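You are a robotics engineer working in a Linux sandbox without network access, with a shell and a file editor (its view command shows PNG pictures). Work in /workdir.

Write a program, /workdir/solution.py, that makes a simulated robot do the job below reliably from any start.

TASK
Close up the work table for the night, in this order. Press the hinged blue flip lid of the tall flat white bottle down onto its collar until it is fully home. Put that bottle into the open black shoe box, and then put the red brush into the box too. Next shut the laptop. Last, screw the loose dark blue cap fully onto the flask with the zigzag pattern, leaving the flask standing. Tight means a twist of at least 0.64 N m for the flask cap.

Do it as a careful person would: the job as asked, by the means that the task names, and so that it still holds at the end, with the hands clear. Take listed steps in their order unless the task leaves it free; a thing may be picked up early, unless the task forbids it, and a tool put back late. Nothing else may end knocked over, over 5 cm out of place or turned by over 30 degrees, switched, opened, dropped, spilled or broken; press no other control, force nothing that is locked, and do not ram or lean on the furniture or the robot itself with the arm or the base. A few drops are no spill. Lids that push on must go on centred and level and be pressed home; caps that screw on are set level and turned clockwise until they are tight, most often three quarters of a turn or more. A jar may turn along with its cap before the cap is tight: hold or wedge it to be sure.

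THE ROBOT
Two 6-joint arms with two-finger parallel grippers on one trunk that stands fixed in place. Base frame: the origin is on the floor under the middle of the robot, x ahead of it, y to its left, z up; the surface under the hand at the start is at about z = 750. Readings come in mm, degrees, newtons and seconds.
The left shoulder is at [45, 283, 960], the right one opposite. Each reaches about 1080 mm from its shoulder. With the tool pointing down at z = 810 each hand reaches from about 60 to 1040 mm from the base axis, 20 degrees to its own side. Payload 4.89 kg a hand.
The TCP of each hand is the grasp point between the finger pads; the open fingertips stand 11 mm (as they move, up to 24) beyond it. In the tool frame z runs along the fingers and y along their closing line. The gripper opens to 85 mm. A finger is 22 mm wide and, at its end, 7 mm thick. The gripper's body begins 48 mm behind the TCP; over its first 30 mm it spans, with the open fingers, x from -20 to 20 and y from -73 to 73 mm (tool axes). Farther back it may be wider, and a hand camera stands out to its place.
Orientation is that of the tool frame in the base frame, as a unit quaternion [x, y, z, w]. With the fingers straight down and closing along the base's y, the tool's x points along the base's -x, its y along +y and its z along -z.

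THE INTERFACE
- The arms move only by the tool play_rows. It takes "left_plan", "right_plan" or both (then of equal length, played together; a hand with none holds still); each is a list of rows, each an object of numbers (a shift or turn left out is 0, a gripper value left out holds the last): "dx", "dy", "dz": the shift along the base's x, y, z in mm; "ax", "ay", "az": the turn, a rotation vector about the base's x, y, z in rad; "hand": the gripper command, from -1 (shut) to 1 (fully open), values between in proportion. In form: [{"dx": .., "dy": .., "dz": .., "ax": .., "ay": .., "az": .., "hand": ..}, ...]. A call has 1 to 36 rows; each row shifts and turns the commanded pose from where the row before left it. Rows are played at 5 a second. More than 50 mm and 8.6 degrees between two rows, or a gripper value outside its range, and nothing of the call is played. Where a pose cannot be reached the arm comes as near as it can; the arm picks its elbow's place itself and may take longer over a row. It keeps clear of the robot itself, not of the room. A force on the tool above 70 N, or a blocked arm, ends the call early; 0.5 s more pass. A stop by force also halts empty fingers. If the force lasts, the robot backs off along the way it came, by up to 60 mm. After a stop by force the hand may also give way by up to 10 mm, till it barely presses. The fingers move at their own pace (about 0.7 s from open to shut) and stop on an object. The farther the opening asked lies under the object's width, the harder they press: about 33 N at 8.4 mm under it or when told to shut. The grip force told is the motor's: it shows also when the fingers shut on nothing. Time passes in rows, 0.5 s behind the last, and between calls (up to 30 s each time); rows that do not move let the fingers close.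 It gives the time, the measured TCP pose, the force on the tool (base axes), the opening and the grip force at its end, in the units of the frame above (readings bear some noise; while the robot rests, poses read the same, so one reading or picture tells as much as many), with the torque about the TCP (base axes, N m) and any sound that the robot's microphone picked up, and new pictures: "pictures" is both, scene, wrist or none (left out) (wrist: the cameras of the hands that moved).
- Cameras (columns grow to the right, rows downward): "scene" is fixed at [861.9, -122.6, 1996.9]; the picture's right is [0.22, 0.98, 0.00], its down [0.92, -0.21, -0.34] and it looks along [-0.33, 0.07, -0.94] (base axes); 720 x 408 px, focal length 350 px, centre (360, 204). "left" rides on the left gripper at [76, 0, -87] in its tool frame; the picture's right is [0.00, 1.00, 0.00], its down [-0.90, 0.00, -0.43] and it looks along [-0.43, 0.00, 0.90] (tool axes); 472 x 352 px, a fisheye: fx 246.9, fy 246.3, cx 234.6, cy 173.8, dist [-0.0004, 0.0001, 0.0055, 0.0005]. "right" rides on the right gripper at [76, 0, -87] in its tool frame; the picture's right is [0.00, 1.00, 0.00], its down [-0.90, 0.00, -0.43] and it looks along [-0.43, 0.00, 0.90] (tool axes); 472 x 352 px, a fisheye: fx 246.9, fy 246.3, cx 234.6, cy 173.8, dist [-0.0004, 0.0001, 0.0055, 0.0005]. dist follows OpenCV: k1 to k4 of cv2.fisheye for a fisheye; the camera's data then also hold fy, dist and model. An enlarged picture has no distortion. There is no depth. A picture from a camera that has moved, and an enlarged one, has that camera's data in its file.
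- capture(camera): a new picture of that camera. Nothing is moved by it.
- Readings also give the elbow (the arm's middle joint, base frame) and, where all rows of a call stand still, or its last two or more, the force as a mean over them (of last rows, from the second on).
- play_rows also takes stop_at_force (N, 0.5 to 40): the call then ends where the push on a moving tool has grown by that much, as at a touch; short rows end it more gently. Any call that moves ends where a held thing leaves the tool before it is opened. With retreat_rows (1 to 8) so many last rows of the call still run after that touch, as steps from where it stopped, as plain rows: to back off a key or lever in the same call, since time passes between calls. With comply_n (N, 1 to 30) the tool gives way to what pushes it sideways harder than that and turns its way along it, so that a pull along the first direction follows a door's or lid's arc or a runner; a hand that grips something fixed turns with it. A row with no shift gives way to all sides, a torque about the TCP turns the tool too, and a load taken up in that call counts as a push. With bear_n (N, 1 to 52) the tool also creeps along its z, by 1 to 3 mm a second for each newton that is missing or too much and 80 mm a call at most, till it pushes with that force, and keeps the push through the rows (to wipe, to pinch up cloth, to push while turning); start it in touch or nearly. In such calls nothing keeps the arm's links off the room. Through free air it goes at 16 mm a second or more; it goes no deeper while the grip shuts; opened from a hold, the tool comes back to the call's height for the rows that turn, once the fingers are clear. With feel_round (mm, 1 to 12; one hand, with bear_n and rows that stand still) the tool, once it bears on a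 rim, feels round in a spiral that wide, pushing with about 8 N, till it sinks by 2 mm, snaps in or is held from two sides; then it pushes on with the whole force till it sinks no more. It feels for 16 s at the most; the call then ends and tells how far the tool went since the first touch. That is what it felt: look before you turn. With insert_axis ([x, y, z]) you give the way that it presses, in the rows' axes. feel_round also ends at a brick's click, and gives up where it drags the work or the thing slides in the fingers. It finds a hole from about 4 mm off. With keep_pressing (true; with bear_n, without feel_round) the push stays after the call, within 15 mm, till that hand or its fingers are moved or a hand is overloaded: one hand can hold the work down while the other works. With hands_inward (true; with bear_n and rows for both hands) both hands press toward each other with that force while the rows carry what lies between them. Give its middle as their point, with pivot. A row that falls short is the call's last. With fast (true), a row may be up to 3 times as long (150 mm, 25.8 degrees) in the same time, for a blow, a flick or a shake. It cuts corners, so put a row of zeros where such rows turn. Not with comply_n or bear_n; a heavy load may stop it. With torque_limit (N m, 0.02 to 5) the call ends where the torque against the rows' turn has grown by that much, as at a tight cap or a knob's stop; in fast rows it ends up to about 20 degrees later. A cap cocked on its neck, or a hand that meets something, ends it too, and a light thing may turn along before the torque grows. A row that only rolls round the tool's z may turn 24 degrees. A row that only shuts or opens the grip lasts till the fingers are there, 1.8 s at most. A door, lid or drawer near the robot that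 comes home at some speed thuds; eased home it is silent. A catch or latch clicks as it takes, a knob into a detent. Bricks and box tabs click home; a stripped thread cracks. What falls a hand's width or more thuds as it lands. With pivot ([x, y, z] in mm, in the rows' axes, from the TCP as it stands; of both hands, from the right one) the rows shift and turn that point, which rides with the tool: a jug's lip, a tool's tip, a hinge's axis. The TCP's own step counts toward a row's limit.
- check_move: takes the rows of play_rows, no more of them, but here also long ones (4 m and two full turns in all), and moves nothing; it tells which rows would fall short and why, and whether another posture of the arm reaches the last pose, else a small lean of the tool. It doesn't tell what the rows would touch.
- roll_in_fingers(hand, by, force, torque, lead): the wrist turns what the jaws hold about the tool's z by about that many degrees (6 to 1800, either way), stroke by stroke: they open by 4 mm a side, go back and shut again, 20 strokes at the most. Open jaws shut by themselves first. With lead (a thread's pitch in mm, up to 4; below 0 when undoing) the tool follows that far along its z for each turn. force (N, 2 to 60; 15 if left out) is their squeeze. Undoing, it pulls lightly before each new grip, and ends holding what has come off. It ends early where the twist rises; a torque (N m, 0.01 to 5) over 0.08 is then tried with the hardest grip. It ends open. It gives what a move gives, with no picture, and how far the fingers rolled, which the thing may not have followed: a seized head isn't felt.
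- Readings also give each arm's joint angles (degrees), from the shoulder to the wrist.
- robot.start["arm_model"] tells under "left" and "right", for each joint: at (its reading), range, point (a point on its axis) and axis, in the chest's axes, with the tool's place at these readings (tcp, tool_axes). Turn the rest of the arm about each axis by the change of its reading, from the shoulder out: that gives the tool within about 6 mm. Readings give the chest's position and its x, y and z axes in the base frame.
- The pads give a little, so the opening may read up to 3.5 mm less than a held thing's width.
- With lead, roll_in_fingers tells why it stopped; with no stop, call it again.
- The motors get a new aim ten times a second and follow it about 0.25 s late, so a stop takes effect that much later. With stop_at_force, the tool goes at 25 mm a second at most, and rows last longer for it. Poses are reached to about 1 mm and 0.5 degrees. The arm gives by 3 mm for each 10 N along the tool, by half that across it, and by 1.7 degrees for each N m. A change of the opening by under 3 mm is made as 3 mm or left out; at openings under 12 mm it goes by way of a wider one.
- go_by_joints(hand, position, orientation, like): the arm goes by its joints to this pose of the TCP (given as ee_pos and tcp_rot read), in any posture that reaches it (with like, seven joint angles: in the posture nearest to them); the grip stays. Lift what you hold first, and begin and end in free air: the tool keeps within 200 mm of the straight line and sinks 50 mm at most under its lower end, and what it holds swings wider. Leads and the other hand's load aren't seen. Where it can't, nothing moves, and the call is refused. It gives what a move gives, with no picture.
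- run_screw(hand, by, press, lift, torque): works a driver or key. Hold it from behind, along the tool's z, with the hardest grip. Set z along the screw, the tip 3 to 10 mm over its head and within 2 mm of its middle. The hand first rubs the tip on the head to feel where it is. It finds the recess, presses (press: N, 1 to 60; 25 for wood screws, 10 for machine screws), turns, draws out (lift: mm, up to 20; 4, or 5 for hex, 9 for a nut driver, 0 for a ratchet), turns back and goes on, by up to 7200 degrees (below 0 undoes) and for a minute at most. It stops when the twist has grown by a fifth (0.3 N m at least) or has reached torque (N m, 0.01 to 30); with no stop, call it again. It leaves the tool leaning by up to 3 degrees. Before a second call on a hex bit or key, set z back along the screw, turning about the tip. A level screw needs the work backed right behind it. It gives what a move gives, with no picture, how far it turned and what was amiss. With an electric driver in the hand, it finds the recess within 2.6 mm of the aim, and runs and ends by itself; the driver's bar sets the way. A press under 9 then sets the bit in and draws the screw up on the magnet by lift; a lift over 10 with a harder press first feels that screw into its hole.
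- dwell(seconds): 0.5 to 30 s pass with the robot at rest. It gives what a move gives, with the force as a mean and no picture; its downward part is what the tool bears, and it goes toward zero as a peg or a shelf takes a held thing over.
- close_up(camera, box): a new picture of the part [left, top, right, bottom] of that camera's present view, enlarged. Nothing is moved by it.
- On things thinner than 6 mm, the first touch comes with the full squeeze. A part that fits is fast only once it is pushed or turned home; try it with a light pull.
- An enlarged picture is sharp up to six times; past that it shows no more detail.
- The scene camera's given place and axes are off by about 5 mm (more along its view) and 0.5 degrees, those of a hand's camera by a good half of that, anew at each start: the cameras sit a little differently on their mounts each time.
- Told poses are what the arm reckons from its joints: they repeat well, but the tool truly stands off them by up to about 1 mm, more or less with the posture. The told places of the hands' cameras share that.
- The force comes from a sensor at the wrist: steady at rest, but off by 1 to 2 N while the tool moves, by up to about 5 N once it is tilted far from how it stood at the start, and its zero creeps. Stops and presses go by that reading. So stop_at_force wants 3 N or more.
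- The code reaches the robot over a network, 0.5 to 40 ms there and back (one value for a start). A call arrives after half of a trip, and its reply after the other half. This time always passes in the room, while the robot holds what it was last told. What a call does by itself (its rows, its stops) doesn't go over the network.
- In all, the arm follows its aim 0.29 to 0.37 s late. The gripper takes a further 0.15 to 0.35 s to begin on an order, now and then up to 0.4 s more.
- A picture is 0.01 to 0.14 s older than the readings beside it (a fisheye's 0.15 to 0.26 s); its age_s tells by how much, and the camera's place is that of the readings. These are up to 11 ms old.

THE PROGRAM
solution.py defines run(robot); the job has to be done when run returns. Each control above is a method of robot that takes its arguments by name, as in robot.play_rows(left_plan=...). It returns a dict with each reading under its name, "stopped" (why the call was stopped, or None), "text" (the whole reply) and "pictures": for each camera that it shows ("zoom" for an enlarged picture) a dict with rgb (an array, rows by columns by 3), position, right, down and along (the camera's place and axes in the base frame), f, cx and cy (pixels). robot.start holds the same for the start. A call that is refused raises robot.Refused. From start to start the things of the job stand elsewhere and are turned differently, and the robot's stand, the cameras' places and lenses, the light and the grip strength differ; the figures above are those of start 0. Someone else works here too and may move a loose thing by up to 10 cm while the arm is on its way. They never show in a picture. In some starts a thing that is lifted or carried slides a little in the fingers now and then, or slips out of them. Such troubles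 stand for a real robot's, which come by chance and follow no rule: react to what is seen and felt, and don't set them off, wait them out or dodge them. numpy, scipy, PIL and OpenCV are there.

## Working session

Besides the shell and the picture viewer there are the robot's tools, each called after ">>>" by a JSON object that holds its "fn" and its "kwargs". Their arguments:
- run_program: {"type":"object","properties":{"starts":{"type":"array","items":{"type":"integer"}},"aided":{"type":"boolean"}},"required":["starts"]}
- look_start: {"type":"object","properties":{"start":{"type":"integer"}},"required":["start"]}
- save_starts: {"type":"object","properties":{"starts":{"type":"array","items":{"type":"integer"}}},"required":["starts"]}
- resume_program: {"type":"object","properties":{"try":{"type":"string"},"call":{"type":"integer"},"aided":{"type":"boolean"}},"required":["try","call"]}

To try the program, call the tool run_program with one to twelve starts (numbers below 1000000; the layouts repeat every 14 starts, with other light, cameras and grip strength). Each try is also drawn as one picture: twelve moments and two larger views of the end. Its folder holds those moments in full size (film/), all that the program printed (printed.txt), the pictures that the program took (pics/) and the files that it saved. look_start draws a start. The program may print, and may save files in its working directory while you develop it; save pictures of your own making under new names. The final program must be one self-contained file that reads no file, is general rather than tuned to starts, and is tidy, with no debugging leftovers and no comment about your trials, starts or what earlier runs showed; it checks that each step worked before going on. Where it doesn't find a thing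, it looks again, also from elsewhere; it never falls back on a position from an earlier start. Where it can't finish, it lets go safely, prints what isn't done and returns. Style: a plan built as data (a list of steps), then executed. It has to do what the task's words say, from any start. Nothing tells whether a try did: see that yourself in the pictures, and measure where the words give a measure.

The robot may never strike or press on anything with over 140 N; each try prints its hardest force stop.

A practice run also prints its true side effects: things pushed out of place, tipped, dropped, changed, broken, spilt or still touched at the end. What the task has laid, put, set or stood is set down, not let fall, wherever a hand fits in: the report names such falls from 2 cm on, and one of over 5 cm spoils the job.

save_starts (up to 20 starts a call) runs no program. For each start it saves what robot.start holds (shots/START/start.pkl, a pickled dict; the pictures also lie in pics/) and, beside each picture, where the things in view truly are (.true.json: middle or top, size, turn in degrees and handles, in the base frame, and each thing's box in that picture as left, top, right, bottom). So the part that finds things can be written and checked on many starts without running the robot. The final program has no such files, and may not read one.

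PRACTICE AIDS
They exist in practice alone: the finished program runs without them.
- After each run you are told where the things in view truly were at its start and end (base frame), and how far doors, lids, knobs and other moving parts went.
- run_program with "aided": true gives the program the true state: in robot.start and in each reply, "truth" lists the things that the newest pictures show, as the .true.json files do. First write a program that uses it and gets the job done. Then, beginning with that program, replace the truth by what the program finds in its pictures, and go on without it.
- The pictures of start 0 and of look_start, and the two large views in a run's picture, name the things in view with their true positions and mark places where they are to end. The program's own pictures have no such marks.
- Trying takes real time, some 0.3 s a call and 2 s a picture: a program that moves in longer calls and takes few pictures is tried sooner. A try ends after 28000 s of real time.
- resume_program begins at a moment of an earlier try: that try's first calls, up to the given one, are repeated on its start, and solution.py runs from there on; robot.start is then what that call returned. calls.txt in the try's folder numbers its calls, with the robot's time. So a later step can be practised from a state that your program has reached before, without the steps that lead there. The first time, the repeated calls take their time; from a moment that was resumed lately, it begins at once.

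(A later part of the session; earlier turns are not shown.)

```bash
cd /workdir && cat src/_head.py src/a_geometry.py src/b_robot.py
```

```text
"""Close up the work table: bottle lid, bottle and brush into the box, laptop shut, cap onto the flask."""
import collections
import functools
import itertools
import math

import cv2
import numpy as np
from scipy import ndimage, optimize
from scipy.spatial.distance import cdist
from scipy.spatial.transform import Rotation

# Lengths are in mm, angles in degrees, forces in N, twists in N m. A pose is (position, matrix of the tool's axes).
UP = np.array([0.0, 0.0, 1.0])
TABLE = 750.0
STAND_FRONT, STAND_TOP = 200.0, 800.0  # the robot's own stand
WORK_AREA = (230.0, -680.0), (1000.0, 600.0)
CELL = 6.0  # of the maps of the work area
WIDEST = 85.0  # opening of the jaws
MARGIN, FAR = 25.0, 45.0  # the gap wanted round the arms, and the gap beyond which more makes no difference
CRAMPED, ROOMY = -8.0, 48.0  # ratings of a hand's room
SEATED, TIGHT, SNUG = 0.3, 0.76, 0.92  # twists of the cap; the task asks for 0.64
ATTEMPTS = 12  # at each step


# --------------------------------------------------------------------------- geometry

def unit(v):
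    v = np.asarray(v, float)
    return v / max(np.linalg.norm(v), 1e-9)


def wrap(degrees, period=360.0):
    return (degrees + period / 2) % period - period / 2


def heading(degrees):
    return np.array([math.cos(math.radians(degrees)), math.sin(math.radians(degrees)), 0.0])


def azimuth(v):
    return math.degrees(math.atan2(v[1], v[0]))


def at(point, z):
    """The point over or under `point` at the height z."""
    return np.array([point[0], point[1], z], float)


def apart(a, b):
    """Distance between two points as seen from above."""
    return math.hypot(a[0] - b[0], a[1] - b[1])


def cross(a, b):
    return np.array([a[1] * b[2] - a[2] * b[1], a[2] * b[0] - a[0] * b[2], a[0] * b[1] - a[1] * b[0]])


def turn(axis, degrees):
    """Matrix of a turn about an axis."""
    return cv2.Rodrigues(unit(axis) * math.radians(degrees))[0]


def angle_about(axis, a, b):
    """The turn about a unit axis that takes the direction a to b."""
    return math.degrees(math.atan2(axis @ cross(a, b), a @ b - (axis @ a) * (axis @ b)))


def pointing(yaw, lean=0.0):
    """Tool axes with the fingers down and the camera opposite `yaw`; they then swing by `lean` toward `yaw`."""
    return turn(UP, yaw) @ turn([0, 1, 0], -lean) @ np.diag([-1.0, 1.0, -1.0])


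def between(start, end, step=40.0, angle=8.0):
    """Poses on the straight way from one pose to another, without the first."""
    shift = end[0] - start[0]
    spin = Rotation.from_matrix(end[1] @ start[1].T).as_rotvec()
    count = int(max(1, math.ceil(np.linalg.norm(shift) / step), math.ceil(math.degrees(np.linalg.norm(spin)) / angle)))
    return [(start[0] + shift * k / count, cv2.Rodrigues(spin * k / count)[0] @ start[1]) for k in range(1, count + 1)]


class Kinematics:
    """One arm: three parallel pitch joints between a base joint and a two-joint wrist."""

    def __init__(self, model, chest):
        real = [i for i, (low, high) in enumerate(model["range"]) if high > low]
        self.real = real
        self.rest = np.array(model["at"])[real]
        self.limits = np.array(model["range"])[real]
        self.point = np.array(model["point"])[real] + chest
        self.axis = np.array([unit(a) for a in np.array(model["axis"])[real]])
        self.tcp = np.array(model["tcp"]) + chest
        self.tool = Rotation.from_matrix(np.array(model["tool_axes"]).T).as_matrix()
        self.wrist = self.point[4] + self.axis[4] * ((self.point[5] - self.point[4]) @ self.axis[4])
        self.base = self.point[0]

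    def links(self, joints):
        """Shoulder, elbow and the three wrist points at these joint angles."""
        rot, shift, places = np.eye(3), np.zeros(3), []
        for point, axis, change in zip(self.point[:5], self.axis, joints - self.rest):
            places.append(rot @ point + shift)
            rot = rot @ turn(axis, change)
            shift = places[-1] - rot @ point
        return np.array(places[1:] + [rot @ self.wrist + shift])

    def solve(self, position, rot, flipped=False):
        """Joint angles (elbow up) for a pose, or None; `flipped` picks the wrist's other posture."""
        point, axis, pitch_axis = self.point, self.axis, self.axis[1]
        whole = rot @ self.tool.T
        reach = position + whole @ (self.wrist - self.tcp) - self.base
        aside = pitch_axis @ (self.wrist - self.base) / max(math.hypot(*reach[:2]), 1e-6)
        if abs(aside) > 0.9:
            return None
        swing = angle_about(axis[0], pitch_axis, heading(azimuth(reach) + 90 - math.degrees(math.asin(aside))))
        swung = turn(axis[0], swing)
        roll_axis = swung.T @ whole @ axis[5]
        side = np.sign(axis[4] @ cross(pitch_axis, axis[5])) * (-1 if flipped else 1)
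        pitch = angle_about(pitch_axis, axis[4], side * unit(cross(pitch_axis, roll_axis)))
        pitched = turn(pitch_axis, pitch)
        bend = angle_about(axis[4], axis[5], pitched.T @ roll_axis)
        left_over = (swung @ pitched @ turn(axis[4], bend)).T @ whole
        roll = angle_about(axis[5], self.tool[:, 0], left_over @ self.tool[:, 0])
        goal = self.base + swung.T @ reach - pitched @ (self.wrist - point[3]) - point[1]
        upper, fore, goal = (v - pitch_axis * (v @ pitch_axis) for v in (point[2] - point[1], point[3] - point[2], goal))
        cosine = (goal @ goal - upper @ upper - fore @ fore) / (2 * np.linalg.norm(upper) * np.linalg.norm(fore))
        if abs(cosine) > 1:
            return None
        elbow = math.degrees(math.acos(cosine)) - angle_about(pitch_axis, upper, fore)
        shoulder = angle_about(pitch_axis, upper + turn(pitch_axis, elbow) @ fore, goal)
        tilt = (pitch - shoulder - elbow) * np.sign(axis[3] @ pitch_axis)
        middle = self.limits.mean(axis=1)
        return middle + wrap(self.rest + [swing, shoulder, elbow, tilt, bend, roll] - middle)

    def slack(self, joints):
        """Degrees left to the nearest joint end, stretched elbow or straight wrist."""
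        if joints is None:
            return -180.0
        ends = np.minimum(joints - self.limits[:, 0], self.limits[:, 1] - joints)
        return min(ends.min(), ends[2] - 5, joints[2] - 15, abs(joints[4]) - 12)


# --------------------------------------------------------------------------- room for the arms

def fingertip(opening):
    """How far the fingertips stand beyond the TCP."""
    return float(np.interp(opening, [0, 38, 66, 85], [23.4, 22.0, 17.0, 10.5]))


@functools.lru_cache(maxsize=64)
def gripper_balls(opening):
    """The hand as balls (x, y, z, radius) in its tool frame."""
    pad, tip = opening / 2, fingertip(opening)
    half = [(x, pad + 5, tip - z, 7) for x in (-5, 5) for z in (7, 18, 30)]
    half += [(0, pad + 10, tip - 45, 16), (0, pad + 22, tip - 51, 14), (0, pad / 2 + 10, -52, 19),
             (0, pad / 2 + 40, -62, 14), (0, pad / 4 + 50, -84, 14), (0, 22, -80, 24), (-41, 7, -100, 16),
             (-41, 7, -115, 16), (84, 3, -104, 18)]
    middle = [(0, 0, -70, 22), (6, 0, -63, 15), (0, 0, -125, 39), (0, 0, -150, 39), (0, 0, -175, 39), (0, 0, -205, 42), (55, 0, -119, 10)]
    return np.array(half + [(x, -y, z, r) for x, y, z, r in half] + middle, float)


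def arm_balls(links):
    """The arm's links as balls in the base frame."""
    shoulder, elbow, first, second, third = links
    across, down = unit(second - first), unit(third - second)
    pieces = [(shoulder, elbow + 135 * across, 62, 8), (elbow + 135 * across, elbow, 62, 3), (elbow, first, 46, 10),
              (first - 25 * across, second, 52, 4), (second - 20 * down, third + 20 * down, 50, 4)]
    return np.vstack([np.column_stack([np.linspace(a, b, count), np.full(count, radius)]) for a, b, radius, count in pieces])


def gap_to_itself(balls, pose):
    """The room that an arm's balls (links, then hand) leave to the robot's own rules against folding up."""
    upper_arm, forearm, wrist, hand = np.split(balls, [8, 21, 29])
    flange = cdist([backed(pose, 160)[0]], np.linspace(forearm[3, :3], forearm[-1, :3], 30)).min()
    return min(3 * (flange - 126), gap_between(hand, forearm), gap_between(np.vstack([wrist, hand]), upper_arm) - 24)


def composed(frame, pose):
    """A pose given in a frame, in the base frame."""
    return frame[0] + frame[1] @ pose[0], frame[1] @ pose[1]


def inverse(pose):
    return -pose[1].T @ pose[0], pose[1].T


def raised(pose, height):
    return pose[0] + height * UP, pose[1]


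def backed(pose, distance):
    """The pose drawn back along the fingers."""
    return pose[0] - distance * pose[1][:, 2], pose[1]


def alike(pose, other):
    return np.linalg.norm(pose[0] - other[0]) < 22 and np.trace(pose[1].T @ other[1]) > 2.95


def placed(balls, pose):
    """Balls given in a frame, in the base frame."""
    return np.column_stack([balls[:, :3] @ pose[1].T + pose[0], balls[:, 3]])


def gap_to_posts(balls, posts):
    """Least gap between balls and upright posts (x, y, top, radius); a post as wide as a bowl narrows toward its foot."""
    balls = balls[balls[:, 2] - balls[:, 3] < posts[:, 2].max(initial=0) + FAR]
    if len(balls):
        low, high = (balls[:, :3] - balls[:, 3:]).min(axis=0) - FAR, (balls[:, :2] + balls[:, 3:]).max(axis=0) + FAR
        posts = posts[(posts[:, :3] + posts[:, 3:] > low).all(axis=1) & (posts[:, :2] - posts[:, 3:] < high).all(axis=1)]
    if not len(balls) or not len(posts):
        return FAR
    above = balls[:, 2, None] - posts[:, 2]
    radii = posts[:, 3] + 0.4 * (posts[:, 3] > 100) * np.minimum(above + balls[:, 3, None], 0)
    beside = np.maximum(cdist(balls[:, :2], posts[:, :2]) - radii, 0)
    return min(FAR, float((np.hypot(beside, np.maximum(above, 0)) - balls[:, 3, None]).min()))


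def gap_between(balls, others):
    return float((cdist(balls[:, :3], others[:, :3]) - balls[:, 3, None] - others[:, 3]).min())


class Failed(Exception):
    """An attempt at a step did not work."""


class Arm:
    """One arm: its readings, what it could do, and its moves."""

    def __init__(self, rig, name):
        self.rig, self.name = rig, name
        self.model = Kinematics(rig.state["arm_model"][name], np.array(rig.state["chest position"]))
        self.outward = math.copysign(1, self.model.base[1])
        self.camera = self.pose[1].T @ (rig.state["pictures"][name]["position"] - self.pose[0])
        self.parking = at(self.model.base + 370 * heading(48 * self.outward), TABLE + 440), pointing(20 * self.outward)
        self.parked = self.balls(self.parking, WIDEST)
        self.held, self.grasp, self.load = None, None, np.zeros((0, 4))
        self.shunned = []  # poses that the hand was kept from

    def read(self, what):
        return self.rig.state[f"{self.name}_{what}"]

    @property
    def other(self):
        return next(arm for arm in self.rig.arms if arm is not self)

    @property
    def pose(self):
        return np.array(self.read("ee_pos")), Rotation.from_quat(self.read("tcp_rot")).as_matrix()

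    @property
    def opening(self):
        return self.read("grip_width")

    def holds(self, thing, grasp=None):
        """Note what is in the fingers; with a grasp it is carried along."""
        self.held, self.grasp, self.load = thing, grasp, np.zeros((0, 4))
        if grasp is not None:
            self.load = placed(np.vstack([thing.balls(), thing.balls() - [0, 0, 0.7 * thing.slide, 0]]), inverse(grasp))

    def bearing(self, point):
        return azimuth(point - self.model.base)

    def balls(self, pose, opening):
        """Arm and hand at a pose that is within reach."""
        return np.vstack([arm_balls(self.model.links(self.model.solve(*pose))), placed(gripper_balls(opening), pose)])

    def body(self):
        joints = np.array(self.read("joint angles"))[self.model.real]
        hand = np.vstack([gripper_balls(self.opening), self.load])
        return np.vstack([arm_balls(self.model.links(joints)), placed(hand, self.pose)])

    def resting(self):
        """The arm's balls while the other arm works."""
        return self.parked if self.held is None else self.body()

    def reaches(self, poses, slack=4.0):
        """Whether the joints can follow these neighbouring poses with some degrees to spare."""
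        last = None
        for pose in poses:
            joints = self.model.solve(*pose)
            if self.model.slack(joints) < slack or (last is not None and np.abs(joints - last).max() > 60):
                return False
            last = joints
        return True

    def room(self, poses, obstacles, opening, load=None, other=None):
        """Least gaps along the poses: to known things, furniture and the other arm's balls; to the clutter."""
        if not self.reaches(poses):
            return np.full(2, -math.inf)
        least = np.full(2, FAR)
        if other is not None:
            other = other + np.outer(other[:, 3] > 60, [0, 0, 0, 36])  # the robot keeps farther from its upper arms
        for pose in poses:
            balls = self.balls(pose, opening)
            if gap_to_itself(balls, pose) < 2:
                return np.full(2, -math.inf)
            bulky = balls[balls[:, 3] > 17]
            floor = np.where(bulky[:, 0] < STAND_FRONT + bulky[:, 3], STAND_TOP, TABLE)
            balls = balls if load is None else np.vstack([balls, placed(load, pose)])
            least = np.minimum(least, [gap_to_posts(balls, posts) for posts in obstacles])
            least[0] = min(least[0], (bulky[:, 2] - bulky[:, 3] - floor).min(), FAR if other is None else gap_between(balls, other))
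        return least

    def route(self, start, goal, height, tuck=0):
        """Poses up to a height, round the arm's base (nearer to it by `tuck`) and down to the goal, turning the way the wrist allows."""
        def polar(pose):
            yaw = azimuth(pose[1][:, 1]) - 90
            lean = math.degrees(math.atan2(pose[1][:, 2] @ heading(yaw), -pose[1][2, 2]))
            roll = self.model.solve(at(pose[0], TABLE + 200), pointing(yaw))
            bearing = self.bearing(pose[0])
            turned = wrap(yaw - bearing) if roll is None else self.outward * roll[5] + wrap(yaw - bearing - self.outward * roll[5])
            return np.array([apart(pose[0], self.model.base), bearing, max(pose[0][2], height), turned, lean])

        def pose_of(radius, bearing, z, turned, lean):
            return at(self.model.base + radius * heading(bearing), z), pointing(bearing + turned, lean)

        rows = np.linspace(polar(start), polar(goal), 13)
        rows[:, 0] -= tuck * np.sin(np.linspace(0, math.pi, len(rows)))
        corners = [start, *(pose_of(*row) for row in rows), goal]
        return thinned([pose for a, b in zip(corners, corners[1:]) for pose in between(a, b, 10, 2)], start)

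    def find_route(self, start, goal, obstacles, other):
        """A direct route, or else one by way of a pose high in front of the arm; None if there is neither."""
        poses = self.direct_route(start, goal, obstacles, other)
        if poses:
            return poses
        inward = -20 * self.outward
        halfway = at(self.model.base + 430 * heading(inward), TABLE + 450), pointing(inward)
        there = self.direct_route(start, halfway, obstacles, other)
        onward = there and self.direct_route(halfway, goal, obstacles, other)
        return onward and there + onward

    def direct_route(self, start, goal, obstacles, other):
        """The lowest route that keeps the margin, or as much of it as its ends do; else the roomiest that is safe, or None."""
        first, last = (self.room([pose], obstacles, self.opening, self.load, other) for pose in (start, goal))
        if last[0] < 0:
            return None
        wanted = np.minimum(MARGIN, (np.minimum(first, last) if first[0] > -math.inf else last) - 3)
        tight = []
        for tuck, height in itertools.product((0, 120, 200, -120), np.arange(min(start[0][2], goal[0][2]), TABLE + 560, 25)):
            poses = self.route(start, goal, height, tuck)
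            room = self.room(poses, obstacles, self.opening, self.load, other)
            if (room >= wanted).all():
                return poses
            if (room >= np.minimum(wanted - 5, 8)).all() and (room >= np.minimum(wanted, 0)).all():
                tight.append(((room - wanted).min(), poses))
        return max(tight, key=lambda each: each[0], default=(0, None))[1]

    def rows(self, poses, step, angle=8.0):
        rows, last = [], self.pose
        for corner in poses:
            for pose in between(last, corner, step, angle):
                spin = Rotation.from_matrix(pose[1] @ last[1].T).as_rotvec()
                rows.append(dict(zip(("dx", "dy", "dz", "ax", "ay", "az"), map(float, [*(pose[0] - last[0]), *spin]))))
                last = pose
        return rows

    def play(self, rows, **options):
        """Play rows in as many calls as they need; True if all were played."""
        for first in range(0, len(rows), 36):
            if self.rig.call("play_rows", **{f"{self.name}_plan": rows[first:first + 36]}, **options)["stopped"]:
                return False
        return True

    def follow(self, poses, step=45.0, **options):
        """Go through the poses on straight lines; True if nothing kept the hand from the last."""
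        return self.play(self.rows(poses, step), **options) and np.linalg.norm(self.pose[0] - poses[-1][0]) < 8

    def touch(self, pose, step, force):
        """Feel toward a pose; True if the hand met something. A load that slides stops it too, but not twice at one spot."""
        last = None
        for _ in range(4):
            self.follow([pose], step, stop_at_force=force)
            if "force" not in (self.rig.state["stopped"] or ""):
                return False
            if last is not None and np.linalg.norm(self.pose[0] - last) < 3:
                break
            last = self.pose[0]
        return True

    def shift(self, by, step=45.0, **options):
        position, rot = self.pose
        return self.follow([(position + by, rot)], step, **options)

    def settle(self, pose, tolerance=0.6):
        """Take out what a move or a load has left between the hand and a pose."""
        for _ in range(3):
            if np.linalg.norm(self.pose[0] - pose[0]) < tolerance:
                return
            self.follow([pose])

    def open(self, width):
        if abs(self.opening - width) > 2:
            self.play([{"hand": 2 * width / WIDEST - 1}])

    def squeeze(self):
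        """Shut the jaws; returns their opening."""
        self.play([{"hand": -1.0}])
        return self.opening

    def twist(self):
        """The torque about the upright at rest."""
        self.play([{"dx": 0.0}] * 3)
        return self.read("moment")[2]


def thinned(poses, start):
    """As few of a path's close poses as keep its rows short enough and its corners."""
    kept, last = [], start
    for pose, ahead in zip(poses, poses[1:]):
        came, goes = pose[0] - last[0], ahead[0] - pose[0]
        corner = np.linalg.norm(came) > 3 and np.linalg.norm(goes) > 1 and unit(came) @ unit(goes) < 0.8
        if corner or len(between(last, ahead, 44, 8)) > 1:
            kept.append(pose)
            last = pose
    return kept + poses[-1:]


class Rig:
    """The robot, with its newest readings."""

    def __init__(self, robot):
        self.robot, self.state = robot, dict(robot.start)
        self.arms = [Arm(self, "left"), Arm(self, "right")]

    def call(self, name, **arguments):
        reply = getattr(self.robot, name)(**arguments)
        self.state.update(reply)
        return reply
```

```bash
cd /workdir && cat src/c_view.py src/d_things.py
```

```text
# --------------------------------------------------------------------------- pictures

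def ramp(value, low, high):
    return np.clip((value - low) / (high - low), 0, 1)


def ring(centre, radius, first=(1, 0, 0), second=(0, 1, 0), count=24):
    """Points of a circle in the plane of two directions."""
    angle = np.linspace(0, 2 * math.pi, count, endpoint=False)[:, None]
    return centre + radius * (np.cos(angle) * first + np.sin(angle) * second)


def grid(low, high, cell, z):
    """Points of a level grid, by rows of x and columns of y."""
    x, y = np.meshgrid(np.arange(low[0], high[0], cell), np.arange(low[1], high[1], cell), indexing="ij")
    return np.dstack([x, y, np.full_like(x, z)]).astype(float)


def depth_within(cells):
    """How far each cell of the work area lies inside a region of it."""
    return ndimage.distance_transform_edt(np.pad(cells, 1))[1:-1, 1:-1] * CELL


def looked_up(values, points):
    """A map of the work area at the places of points."""
    return ndimage.map_coordinates(values, np.moveaxis((points[..., :2] - WORK_AREA[0]) / CELL, -1, 0), order=0)


class View:
    """One picture with its camera. Colours are scaled so that the table is white."""

    def __init__(self, picture, robot_balls):
        self.origin = np.array(picture["position"])
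        self.axes = np.array([unit(picture[name]) for name in ("right", "down", "along")])
        self.focal = np.array([picture["f"], picture.get("fy", picture["f"])])
        self.centre = np.array([picture["cx"], picture["cy"]]) - 0.5
        self.fisheye = picture["dist"] if picture.get("model") == "fisheye" else None
        rgb = cv2.GaussianBlur(picture["rgb"].astype(np.float32), (0, 0), 0.7)
        self.seen = self.unhidden(rgb.shape[:2], robot_balls)
        self.rgb = rgb / self.white(rgb)
        self.grey = self.rgb.mean(axis=2)
        self.glare = (rgb.min(axis=2) > 215) & (rgb.max(axis=2) > 248)
        self.rgb[self.glare] = self.grey[self.glare, None]
        self.shares = {}

    def project(self, points):
        local = (points - self.origin) @ self.axes.T
        aside = np.maximum(np.hypot(local[..., 0], local[..., 1]), 1e-6)
        angle = np.minimum(np.arctan2(aside, local[..., 2]), 1.5)
        if self.fisheye is None:
            radius = np.tan(angle)
        else:
            radius = angle * np.polyval([*self.fisheye[::-1], 1.0], angle * angle)
        return local[..., :2] * (radius / aside)[..., None] * self.focal + self.centre

    def sample(self, image, points):
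        """An image of this view at the places of points in the room; zero outside."""
        pixels = self.project(points).astype(np.float32)
        values = cv2.remap(image, pixels.reshape(-1, pixels.shape[-2], 2), None, cv2.INTER_LINEAR)
        return values.reshape(pixels.shape[:-1] + image.shape[2:])

    def steepness(self, points):
        """The sine of the angle at which the view looks down on points."""
        rays = self.origin - points
        return np.maximum(rays[..., 2], 0) / np.linalg.norm(rays, axis=-1)

    def unhidden(self, size, balls):
        """Where the picture shows neither the robot nor the rim of the lens."""
        seen = np.ones(size, np.uint8)
        if self.fisheye is not None:
            rows, columns = np.indices(size)
            seen[np.hypot(columns - self.centre[0], rows - self.centre[1]) > 1.04 * self.focal[0]] = 0
        for *middle, radius in balls:
            toward, distance = unit(middle - self.origin), np.linalg.norm(middle - self.origin)
            if distance > 1.5 * radius and toward @ self.axes[2] > 0.3:
                first = unit(cross(toward, self.axes[1]))
                outline = self.project(ring(middle, 1.1 * radius + 1, first, cross(toward, first), 12))
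                cv2.fillConvexPoly(seen, cv2.convexHull(outline.round().astype(np.int32)), 0)
        return seen.astype(np.float32)

    def white(self, rgb):
        """The usual colour of the bright, plain parts of the picture."""
        colours = rgb[self.seen > 0][::7]
        plain = colours[np.ptp(colours, axis=1) < 0.22 * colours.max(axis=1)]
        plain = plain if len(plain) > 200 else colours
        level = plain.mean(axis=1)
        low, high = np.percentile(level, [65, 90])
        return np.maximum(np.median(plain[(level >= low) & (level <= high)], axis=0), 20)

    def share(self, colour):
        """How much each pixel looks like a colour, from 0 to 1."""
        if colour not in self.shares:
            self.shares[colour] = colour(self).astype(np.float32)
        return self.shares[colour]


def blue(view):
    r, g, b = np.moveaxis(view.rgb, 2, 0)
    return np.maximum(ramp(b - r, 0.13, 0.27), ramp((b - r) / (b + 0.1), 0.3, 0.5)) * ramp(g - r, -0.01, 0.03)


def navy(view):
    r, g, b = np.moveaxis(view.rgb, 2, 0)
    return ramp((b - np.maximum(r, g)) / (b + 0.1), 0.07, 0.15) * ramp(np.abs(g - r), 0.09, 0.05) * ramp(view.grey, 0.85, 0.65)


def red(view):
    r, g, b = np.moveaxis(view.rgb, 2, 0)
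    return ramp((r - g) / (r + 0.1), 0.15, 0.35) * ramp(g - b, 0.06, 0.02)


def pink(view):
    r, g, b = np.moveaxis(view.rgb, 2, 0)
    return ramp((r - g) / (r + 0.1), 0.07, 0.15) * ramp(np.abs(g - b), 0.09, 0.05)


def brown(view):
    r, g, b = np.moveaxis(view.rgb, 2, 0)
    return ramp((r - b) / (r + 0.08), 0.14, 0.24) * ramp((g - b) / (g + 0.08), 0.06, 0.12)


def dark(view):
    return ramp(view.grey, 0.62, 0.38) * ramp(np.ptp(view.rgb, axis=2), 0.14, 0.08)


def black(view):
    return ramp(view.grey, 0.42, 0.2) * ramp(np.ptp(view.rgb, axis=2), 0.12, 0.06)


def inky(view):
    return np.maximum(navy(view), ramp(view.grey, 0.62, 0.38))


def not_black(view):
    return ramp(view.grey, 0.16, 0.3)


def pale(view):
    return ramp(view.grey, 0.3, 0.55) * ramp(np.ptp(view.rgb, axis=2) / (view.grey + 0.1), 0.35, 0.2)


def milky(view):
    """The bottle's white and its print, both a shade bluer than the table."""
    _, g, b = np.moveaxis(view.rgb, 2, 0)
    return np.maximum(ramp((b - g) / (view.grey + 0.1), 0.01, 0.03) * not_black(view), view.glare)


def bare(view):
    """Wide, even stretches of the table's own colour; glare counts for little."""
    level = np.log(view.grey + 0.1)
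    detail = np.abs(cv2.GaussianBlur(level, (0, 0), 1.0) - cv2.GaussianBlur(level, (0, 0), 2.5))
    r, g, b = np.moveaxis(cv2.GaussianBlur(view.rgb, (0, 0), 1.5) / (view.grey[..., None] + 0.1), 2, 0)
    plain = (detail < 0.016) & (b - g < 0.018) & (np.maximum(r, g) - b < 0.07) & (view.grey > 0.5) & (view.seen > 0)
    plain = cv2.morphologyEx(plain.astype(np.uint8), cv2.MORPH_OPEN, cv2.getStructuringElement(cv2.MORPH_ELLIPSE, (11, 11)))
    _, labels, sizes, _ = cv2.connectedComponentsWithStats(plain)
    wide = plain * (sizes[:, cv2.CC_STAT_AREA] > 500)[labels]
    return cv2.dilate(wide, np.ones((3, 3), np.uint8)) * np.where(view.glare, 0.3, 1.0)


def edges(view, points):
    """The edges that a view shows on a level grid, as complex numbers whose angle is twice their direction."""
    slope = np.gradient(view.sample(np.log(view.grey + 0.1), points))
    slope = slope[0] + 1j * slope[1]
    return slope ** 2 / (np.abs(slope) ** 2 + 0.04 ** 2)


def heights(views):
    """Two height maps of the work area: up to where no two views see bare table through it, and where they also agree in colour."""
    outline = np.full(grid(*WORK_AREA, CELL, TABLE).shape[:2], TABLE)
    tops = outline.copy()
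    for z in np.arange(TABLE + 15, TABLE + 190, 12):
        points = grid(*WORK_AREA, CELL, z)
        filled = (sum(view.sample(view.share(bare), points) for view in views) < 1.5) & (outline > z - 46)
        outline[filled] = z
        points = points[filled]
        if len(points):
            colours = np.array([view.sample(view.rgb, points) for view in views])
            trust = np.array([view.sample(view.seen, points) * view.steepness(points) ** 2 for view in views])
            alike = np.abs(colours[:, None] - colours).max(axis=3) < 0.16
            filled[filled] = (alike * trust).sum(axis=1).max(axis=0) > 0.75 * trust.sum(axis=0)
            tops[ndimage.binary_opening(filled, np.ones((2, 2)))] = z
    return outline, tops


class Window:
    """The part of a view round a point, straightened, for comparing with a model's outline."""

    def __init__(self, view, centre, radius, size=180):
        self.view, self.size = view, size
        along = unit(centre - view.origin)
        right = unit(cross(view.axes[1], along))
        self.axes = np.array([right, cross(along, right), along])
        self.scale = np.linalg.norm(centre - view.origin) * (size - 1) / (2 * radius)
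        span = np.linspace(-radius, radius, size)
        self.points = centre + span[None, :, None] * self.axes[0] + span[:, None, None] * self.axes[1]
        self.seen = view.sample(view.seen, self.points)
        self.votes = {}

    def match(self, pieces, colours):
        """Per colour of some convex pieces (points, colour; later ones in front): votes, visible and whole area."""
        labels = np.zeros((self.size, self.size), np.uint8)
        for points, colour in pieces:
            local = (points - self.view.origin) @ self.axes.T
            pixels = local[:, :2] / np.maximum(local[:, 2:], 10) * self.scale + (self.size - 1) / 2
            cv2.fillConvexPoly(labels, cv2.convexHull((16 * pixels).round().astype(np.int32)), colours.index(colour) + 1, 8, 4)
        totals = []
        for label, colour in enumerate(colours, 1):
            if colour not in self.votes:
                vote = self.view.sample(2 * self.view.share(colour) - 1, self.points) * self.seen
                self.votes[colour] = cv2.merge([vote, self.seen, np.ones_like(vote)])
            mask = cv2.compare(labels, label, cv2.CMP_EQ)
            totals.append(np.array(cv2.mean(self.votes[colour], mask)[:3]) * cv2.countNonZero(mask))
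        return np.array(totals)


def climb(score, start, steps):
    """Parameters near `start` with the highest score."""
    best = np.array(start, float)
    for scale in (1.0, 0.4):
        simplex = np.vstack([np.zeros(len(steps)), np.eye(len(steps)) * scale]) - scale / 3
        found = optimize.minimize(lambda u, origin=best: -score(origin + u * steps), simplex[0], method="Nelder-Mead",
                                  options={"initial_simplex": simplex, "xatol": 0.03, "fatol": math.inf, "maxfev": 160})
        best = best + found.x * steps
    return best


# --------------------------------------------------------------------------- the things of the job

def block(origin, axes, *spans):
    """Corners of a block that spans (from, to) along each of three directions."""
    return origin + np.array(list(itertools.product(*spans)), float) @ np.array(axes)


def row_of_posts(start, end, radius):
    """Posts from one top point to another."""
    count = int(apart(start, end) / radius) + 2
    return np.column_stack([np.linspace(start, end, count), np.full(count, radius)])


class Thing:
    """A thing with a model; `place` holds x, y and whatever else the model needs."""

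    name = ""
    colours = {}  # the model's colours with their weights; it is spotted by a level patch of the first
    level, patch, round_patch = TABLE, (0, 0), False
    extent, steps, tries = 0, (), 2  # radius of the model; first steps of a fit, and how many guesses it follows up
    enough = 0.4
    distance, standoff = 0, 85  # from where it is best looked at, and from where the hand feels its way to it

    def __init__(self):
        self.place, self.lost = None, False

    @property
    def position(self):
        return at(self.place, self.level)

    def guesses(self, x, y, yaw):
        """Places to start a fit from, given where the coloured patch lies."""
        return [(x, y)]

    def pieces(self, place, eye):
        """The coloured convex pieces that show the thing from a viewpoint."""
        raise NotImplementedError

    def middle(self, place):
        return at(place, self.level)

    def vantages(self, bearing):
        """Per side from which it may be looked at: (yaw, lean, further distance) of the camera, in order of preference."""
        slants = (0, 0), (0, 80), (-12, 80), (20, 0), (20, 80), (35, 80)
        return [[(bearing + turned, *slant) for slant in slants] for turned in range(-120, 121, 30)]

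    def posts(self):
        """The thing as an obstacle."""
        raise NotImplementedError

    def template(self, yaw, cell):
        """Weights that favour the colour inside the patch and not round it."""
        length, width = self.patch
        rim = 0.15 * width + 8
        reach = math.ceil((math.hypot(length, width) / 2 + rim) / cell)
        offsets = grid((-reach, -reach), (reach + 1, reach + 1), 1, 0) * cell
        along, across = np.abs(offsets @ heading(yaw)), np.abs(offsets @ heading(yaw + 90))
        beyond = np.hypot(along, across) - length / 2 if self.round_patch else np.maximum(along - length / 2, across - width / 2)
        inside, outside = beyond < -1, (beyond > 3) & (beyond < rim)
        return (inside / inside.sum() - 0.8 * outside / outside.sum()).astype(np.float32)

    def spots(self, views, low, high, region, count=3):
        """The likeliest (score, x, y, yaw) of the coloured patch, from all views laid over each other at its height."""
        cell = min(8.0, self.patch[1] / 10)
        margin = self.patch[0]
        points = grid(np.subtract(low, margin), np.add(high, margin), cell, self.level)
        total, weight = np.zeros(points.shape[:2], np.float32), np.full(points.shape[:2], 0.05, np.float32)
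        for view in views:
            trust = view.sample(view.seen, points) * view.steepness(points) ** 4
            total += trust * view.sample(view.share(next(iter(self.colours))), points)
            weight += trust
        yaws = [0] if self.round_patch else range(0, 180, 6)
        scores = np.array([cv2.filter2D(total / weight, -1, self.template(yaw, cell)) for yaw in yaws])
        inside = region(points) if region else ((points[..., :2] >= low) & (points[..., :2] <= high)).all(axis=2)
        best = np.where(inside, scores.max(axis=0), 0)
        found = []
        while len(found) < count and best.max() > 0.25:
            index = np.unravel_index(best.argmax(), best.shape)
            found.append((best.max(), *points[index][:2], yaws[scores[(slice(None), *index)].argmax()]))
            best[np.linalg.norm(points - points[index], axis=2) < self.patch[1]] = 0
        return found

    def fit(self, views, guesses):
        """The best place near some guesses, with how well it matches (up to 1)."""
        middle = np.mean([self.middle(guess) for guess in guesses], axis=0)
        facing = [view for view in views if view.sample(view.seen, ring(middle, self.extent / 3)).mean() > 0.3]
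        nearest = sorted(facing or views, key=lambda view: apart(view.origin, middle) + 0.3 * view.origin[2])
        windows = [Window(view, middle, self.extent) for view in nearest[:8]]

        def score(place):
< truncated lines 319-336 >
...views, within a region or else near the last place; True if it was seen."""
        low, high = WORK_AREA if region else (self.place[:2] - 170, self.place[:2] + 170)
        fits = [(score, *self.fit(views, self.guesses(*spot))) for score, *spot in self.spots(views, low, high, region)]
        _, place, self.quality = max(fits, key=lambda fit: fit[0] * fit[2], default=(0, None, 0.0))
        if self.quality >= self.enough:
            self.move_to(place)
        return self.quality >= self.enough

    def move_to(self, place):
        self.place = np.array(place, float)

    def shown_by(self, view):
        """Whether the view would show most of the thing, past the robot's own parts."""
        _, visible, whole = self.match(Window(view, self.middle(self.place), self.extent), self.place)[0]
        return visible > 0.6 * whole

    def still_there(self, view, tolerance=11.0):
        place, self.quality = self.fit([view], [self.place])
        moved, sight = at(place[:2] - self.place[:2], 0), self.position - view.origin
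        doubt = 1 - np.clip(1.5 * view.steepness(self.position), 0.25, 1)  # a flat view tells little of the distance
        moved -= doubt * unit(at(sight, 0)) * (moved @ unit(at(sight, 0)))
        return self.quality >= 0.5 * self.enough and np.linalg.norm(moved) < tolerance


class Portable(Thing):
    """A thing that a hand carries. Its frame stands on the table, turned with it."""

    opening, widths = WIDEST, (0, 0)  # of the jaws before the grip, and least and most in it
    floor, backs_out = TABLE, False  # whether it is lifted along the fingers rather than straight up
    patience, off_middle = 8, 40  # the rating given up to save a second carry; its usual place in the box
    top_spots, press = (), 0  # where (along, aside, height) and how hard fingertips may press to slide it over the table
    slide, least_lift = 20, 12  # how far it can slide down in the fingers and still be held; how far it is lifted at first

    @property
    def release(self):
        """The opening of the jaws that lets it go."""
        return min(self.widths[1] + 12, WIDEST)

    def frame(self, place=None):
        place = self.place if place is None else place
        return at(place, self.floor), turn(UP, place[2] if len(place) > 2 else 0)

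    def put_at(self, place):
        self.place = np.array([*place, *self.place[len(place):]])

    def grasps(self):
        """Poses of the hand in the thing's frame, each with a bonus."""
        raise NotImplementedError

    def balls(self):
        """The thing's bulk in its frame."""
        raise NotImplementedError

    def posts(self):
        balls = placed(self.balls(), self.frame())
        return balls + np.outer(balls[:, 3], [0, 0, 1, 0])


class Bottle(Portable):
    """Place: x, y, the direction in which the lid shuts, the lid's angle."""

    name, colours = "bottle", {blue: 1}
    level, patch, round_patch = TABLE + 205, (40, 40), True
    extent, steps, distance = 65, (4, 4, 15, 20), 200
    opening, widths, standoff, slide = WIDEST, (30, 52), 115, 90
    patience, off_middle = 35, 106
    SHUT = 40  # pictures do not tell smaller angles from a shut lid
    BODY = [(0, y, z, 23) for y in (-18, 0, 18) for z in (15, 55, 95, 135)] + [(0, 0, 165, 25), (0, 0, 198, 21)]

    def guesses(self, x, y, yaw):
        return [(x, y, facing, lid) for facing in range(0, 360, 20) for lid in (110, 50)] + [(x, y, 0, 0)]

    def on_lid(self, place, angle, out, above):
        """A point of the lid at an angle: `out` from the hinge along it and `above` its inner face."""
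        forward, lifted = heading(place[2]), turn(heading(place[2] - 90), angle)
        return at(place, self.level + 2) - 19.6 * forward + lifted @ (out * forward + above * UP)

    def pieces(self, place, eye):
        collar = np.vstack([ring(at(place, z), 19.6) for z in (self.level - 12.5, self.level)])
        angle = max(place[3], 0)
        along = unit(self.on_lid(place, angle, 1, 0) - self.on_lid(place, angle, 0, 0))
        lid = np.vstack([ring(self.on_lid(place, angle, 19.6, above), 19.6, along, heading(place[2] + 90)) for above in (-1.5, 8)])
        return [(collar, blue), (lid, blue)]

    def move_to(self, place):
        shut = place[3] < self.SHUT and self.place is not None  # a shut lid does not show which way the bottle faces
        super().move_to([*place[:2], self.place[2], 0] if shut else place)

    def grasps(self):
        """Across the flat faces: best slantwise on the body, where a slide does no harm, else from above."""
        found = [(-30, (180 * UP, pointing(yaw))) for yaw in (90, -90)]
        for yaw, lean in itertools.product((90, -90), (45, 58, -45, -58)):
            found.append((-0.15 * abs(lean) + 7 - 3 * (lean > 0), (136 * UP - math.copysign(6, lean) * heading(yaw), pointing(yaw, lean))))
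        return found

    def balls(self):
        lid = self.on_lid(np.zeros(3), max(self.place[3], 0), 20, -10) - TABLE * UP
        return np.array([*self.BODY, (*lid, 24)])

    def berths(self, box):
        """Places in the box: across either end."""
        return [(*(box.position + along * heading(box.place[2]))[:2], box.place[2] + way) for along in (-112, -100, 100, 112) for way in (0, 180)]


class FallenBottle(Portable):
    """The bottle on one of its flat faces; it is set down upright. Place: x and y of its middle, the direction of its lid."""

    name, colours = "fallen bottle", {blue: 5, milky: 1}
    level, patch, round_patch = TABLE + 30, (36, 36), True
    extent, steps, distance = 215, (4, 4, 3), 280
    enough = 0.2
    widths, slide, least_lift = (70, 83), 40, 115
    top_spots, press = [(-15, 0, 46), (-50, 0, 46), (20, 0, 46)], 13

    def __init__(self, upright):
        super().__init__()
        self.upright = upright

    def guesses(self, x, y, yaw):
        return [(*(np.array([x, y, 0]) - 101 * heading(way))[:2], way) for way in range(0, 360, 10)]

    def lying(self, place):
        return at(place, TABLE + 23) - 100 * heading(place[2]), turn(UP, place[2]) @ turn([0, 1, 0], 90)

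    def frame(self, place=None):
        return self.lying(self.place) if place is None else super().frame(place)

    def put_at(self, place):
        self.place, self.upright.place = None, np.array([*place, 0])

    def find(self, views, region=None):
        """Its collar may reach out over the table's edge."""
        def widened(points):
            return region(points) | np.any([region(points + by) for by in ring(np.zeros(3), 60, count=8)], axis=0)

        return super().find(views, region and widened)

    def shown_by(self, view):
        """No view from the grip's distance does: the bottle fills it and passes for the table's white."""
        return False

    def pieces(self, place, eye):
        body = np.vstack([ring(np.array([0, y, z]), 22) for y in (-17, 17) for z in (2, 138)] + [ring(191 * UP, 17.5)])
        collar = np.vstack([ring(z * UP, 17.5) for z in (194, 212)])
        origin, axes = self.lying(place)
        pieces = [(origin + body[body[:, 0] < 3] @ axes.T, milky), (origin + collar @ axes.T, blue)]
        return pieces if (eye - origin) @ axes[:, 2] > 192 else pieces[::-1]

    def grasps(self):
        """Across the whole width by the middle of its weight, slantwise so that the hand can also hold it upright."""
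        return [(-0.1 * lean, (np.array([1.5, 0, 98]), rot)) for lean in (55, 68, 80) for rot in (pointing(0, lean), pointing(180, -lean))]

    def balls(self):
        return np.array(Bottle.BODY, float)


class Box(Thing):
    """Place: x, y, the direction of its length."""

    name, colours = "box", {brown: 1}
    level, patch = TABLE + 116, (305, 185)
    extent, steps, distance = 230, (6, 6, 3), 380
    enough = 0.25  # a bottle that lies in it hides much of its floor
    home = None  # its place before a fall of the bottle, until it is back there

    def guesses(self, x, y, yaw):
        return [(x, y, yaw)]

    def pieces(self, place, eye):
        axes = heading(place[2]), heading(place[2] + 90), UP
        return [(block(at(place, self.level), axes, (-152, 152), (-92, 92), (0,)), brown)]

    def posts(self):
        axes = heading(self.place[2]), heading(self.place[2] + 90), UP
        corners = block(self.position, axes, (-157, 157), (-97, 97), (0,))[[0, 1, 3, 2, 0]]
        return np.vstack([row_of_posts(a, b, 5) for a, b in zip(corners, corners[1:])])

    def beyond(self, points, place=None):
        """How far points lie outside the box's walls, seen from above."""
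        place = self.place if place is None else place
        offsets = np.abs((points[..., :2] - place[:2]) @ turn(UP, place[2])[:2, :2])
        return (offsets - np.array(self.patch) / 2).max(axis=-1)

    def contains(self, thing):
        return self.beyond(placed(thing.balls(), thing.frame())).max() < 0


class Brush(Portable):
    """Place: x and y of the middle of its length, the direction of its head."""

    name, colours = "brush", {red: 1, dark: 0.7}
    level, patch = TABLE + 38, (80, 36)
    extent, steps, distance = 120, (4, 4, 4), 340
    opening, widths, standoff, backs_out = 54, (30, 44), 100, True
    top_spots, press = [*itertools.product((32, 55, 80), (0, -9, 9), (39,)), (10, 0, 35)], 5

    def guesses(self, x, y, yaw):
        return [(*(np.array([x, y, 0]) - 54 * heading(way))[:2], way) for way in (yaw, yaw + 180)]

    def pieces(self, place, eye):
        origin, axes = at(place, TABLE), (heading(place[2]), heading(place[2] + 90), UP)
        handle = np.vstack([block(origin, axes, (-4,), (-9, 9), (22, 32)), block(origin, axes, (-55,), (-8, 8), (10, 20))])
        return [(handle, dark), (block(origin, axes, (-3, 22), (-10, 10), (26, 34)), red),
                (block(origin, axes, (20, 95), (-17.5, 17.5), (27, 37)), red)]

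    def grasps(self):
        found = []
        for along, lean, yaw in itertools.product((45, 65, 84), (0, 13, 22, 31), (0, 180)):
            bonus = -0.1 * lean - 0.08 * (along - 45)
            found.append((bonus, (np.array([along, 0, 36.0]), turn([0, 1, 0], lean) @ pointing(yaw))))
        return found

    def balls(self):
        head = [(x, 0, 21, 19) for x in (35, 56, 77)]
        return np.array(head + [(x, 0, 30 + 0.22 * x, 11) for x in range(-86, 20, 20)], float)

    def berths(self, box):
        """Places in the box: along its length."""
        return [(*(box.position + along * heading(box.place[2]))[:2], box.place[2] + way)
                for along in (-47, -39, -30, -15, 15, 30, 39, 47) for way in (0, 180)]


class Laptop(Thing):
    """Place: x and y of the middle of its hinge, the direction in which the lid shuts, the lid's angle."""

    name, colours = "laptop", {dark: 1, pale: 0.3}
    level, patch = TABLE + 16, (312, 217)
    extent, steps, tries, distance = 300, (8, 8, 3, 8), 6, 450
    OPEN = 112

    def guesses(self, x, y, yaw):
        ways = [way for way in (yaw - 90, yaw + 90) if self.place is None or abs(wrap(way - self.place[2])) < 90]
        return [(*(np.array([x, y, 0]) - 108 * heading(way))[:2], way, lid) for way in ways for lid in (110, 55, 0)]

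    def middle(self, place):
        return at(place, self.level + 40) + 60 * heading(place[2])

    def vantages(self, bearing):
        """From behind, where an open lid shows its dark back; the lit screen looks too much like the table."""
        return [[(self.place[2] + turned, *slant) for slant in ((32, 60), (24, 60), (40, 0))] for turned in range(-45, 46, 15)]

    def lid_axes(self, place, angle):
        """Directions along the lid, along the hinge and out of the lid's back."""
        lifted = turn(heading(place[2] - 90), angle)
        return lifted @ heading(place[2]), heading(place[2] + 90), lifted @ UP

    def pieces(self, place, eye):
        hinge, lid = at(place, self.level), self.lid_axes(place, max(place[3], 0))
        screen = [(block(hinge, lid, (25, 205), (-147, 147), (0,)), pale)] if (eye - hinge) @ lid[2] < -40 else []
        return [(block(hinge, self.lid_axes(place, 0), (-4, 213), (-155, 155), (-12, -2)), dark),
                (block(hinge, lid, (0, 215), (-155, 155), (0, 4)), dark)] + screen

    def posts(self):
        rows = []
        for angle, out in itertools.product((0, self.place[3]), range(10, 215, 28)):
            along, across, _ = self.lid_axes(self.place, max(angle, 0))
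            rows.append(row_of_posts(*(self.position + 10 * UP + out * along + side * across for side in (-148, 148)), 14))
        return np.vstack(rows)


class Flask(Thing):
    """Place: x, y."""

    name, colours = "flask", {black: 1, not_black: 0.3}
    level, patch, round_patch = TABLE + 200, (58, 58), True
    extent, steps, distance, standoff = 90, (4, 4), 260, 130
    enough = 0.5
    opening, widths = WIDEST, (68, 78)
    MOUTH = 30.9

    def pieces(self, place, eye):
        body = np.vstack([ring(at(place, self.level - 90), 35), ring(at(place, self.level), 41)])
        return [(body, not_black), (ring(at(place, self.level), 29.5), black)]

    def posts(self):
        return np.array([[*self.position, 38]])

    def mouth(self, view):
        """The middle of the mouth, from the inner edge of its bright rim in one enlarged view; None if unclear."""
        centre, radii = self.position, np.arange(20, 41, 0.1)
        spokes = ring(np.zeros(3), 1, count=90)
        for _ in range(2):
            grey = view.sample(view.grey, centre + spokes[:, None] * radii[:, None])
            rise = ndimage.gaussian_filter1d(np.log(grey + 0.25), 3, axis=1, order=1)
            peaks = (rise == ndimage.maximum_filter1d(rise, 15, axis=1)) & (rise > 0.5 * rise.max(axis=1, keepdims=True))
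            edge = centre + spokes * radii[peaks.argmax(axis=1), None]
            circle = optimize.least_squares(lambda c, edge=edge: np.hypot(*(edge[:, :2] - c[:2]).T) - c[2],
                                            [*centre[:2], self.MOUTH], loss="cauchy", f_scale=0.3)
            centre = at(circle.x, self.level)
        if (np.abs(circle.fun) < 0.5).mean() < 0.6 or abs(circle.x[2] - self.MOUTH) > 2.5:
            return None
        return view.origin + (centre - view.origin) * self.MOUTH / circle.x[2]


class Cap(Portable):
    """Place: x, y."""

    name, colours = "cap", {navy: 1, inky: 0.5}
    level, patch, round_patch = TABLE + 23, (66, 66), True
    extent, steps, distance = 60, (4, 4), 260
    opening, widths = WIDEST, (60, 70)
    turned = 0.0  # degrees by which it has been screwed on

    def pieces(self, place, eye):
        bottom, top = (ring(at(place, z), 32.5) for z in (self.floor + 1, self.level - 1))
        return [(np.vstack([bottom, top]), inky), (top, navy)]

    def rest_on(self, place, floor):
        self.place, self.floor, self.level, self.turned = np.array(place[:2]), floor, floor + 23, 0.0

    def grasps(self):
        return [(0, (21.5 * UP, pointing(yaw))) for yaw in range(0, 360, 30)]

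    def balls(self):
        return np.column_stack([ring(11.5 * UP, 22, count=8), np.full(8, 12)])
```

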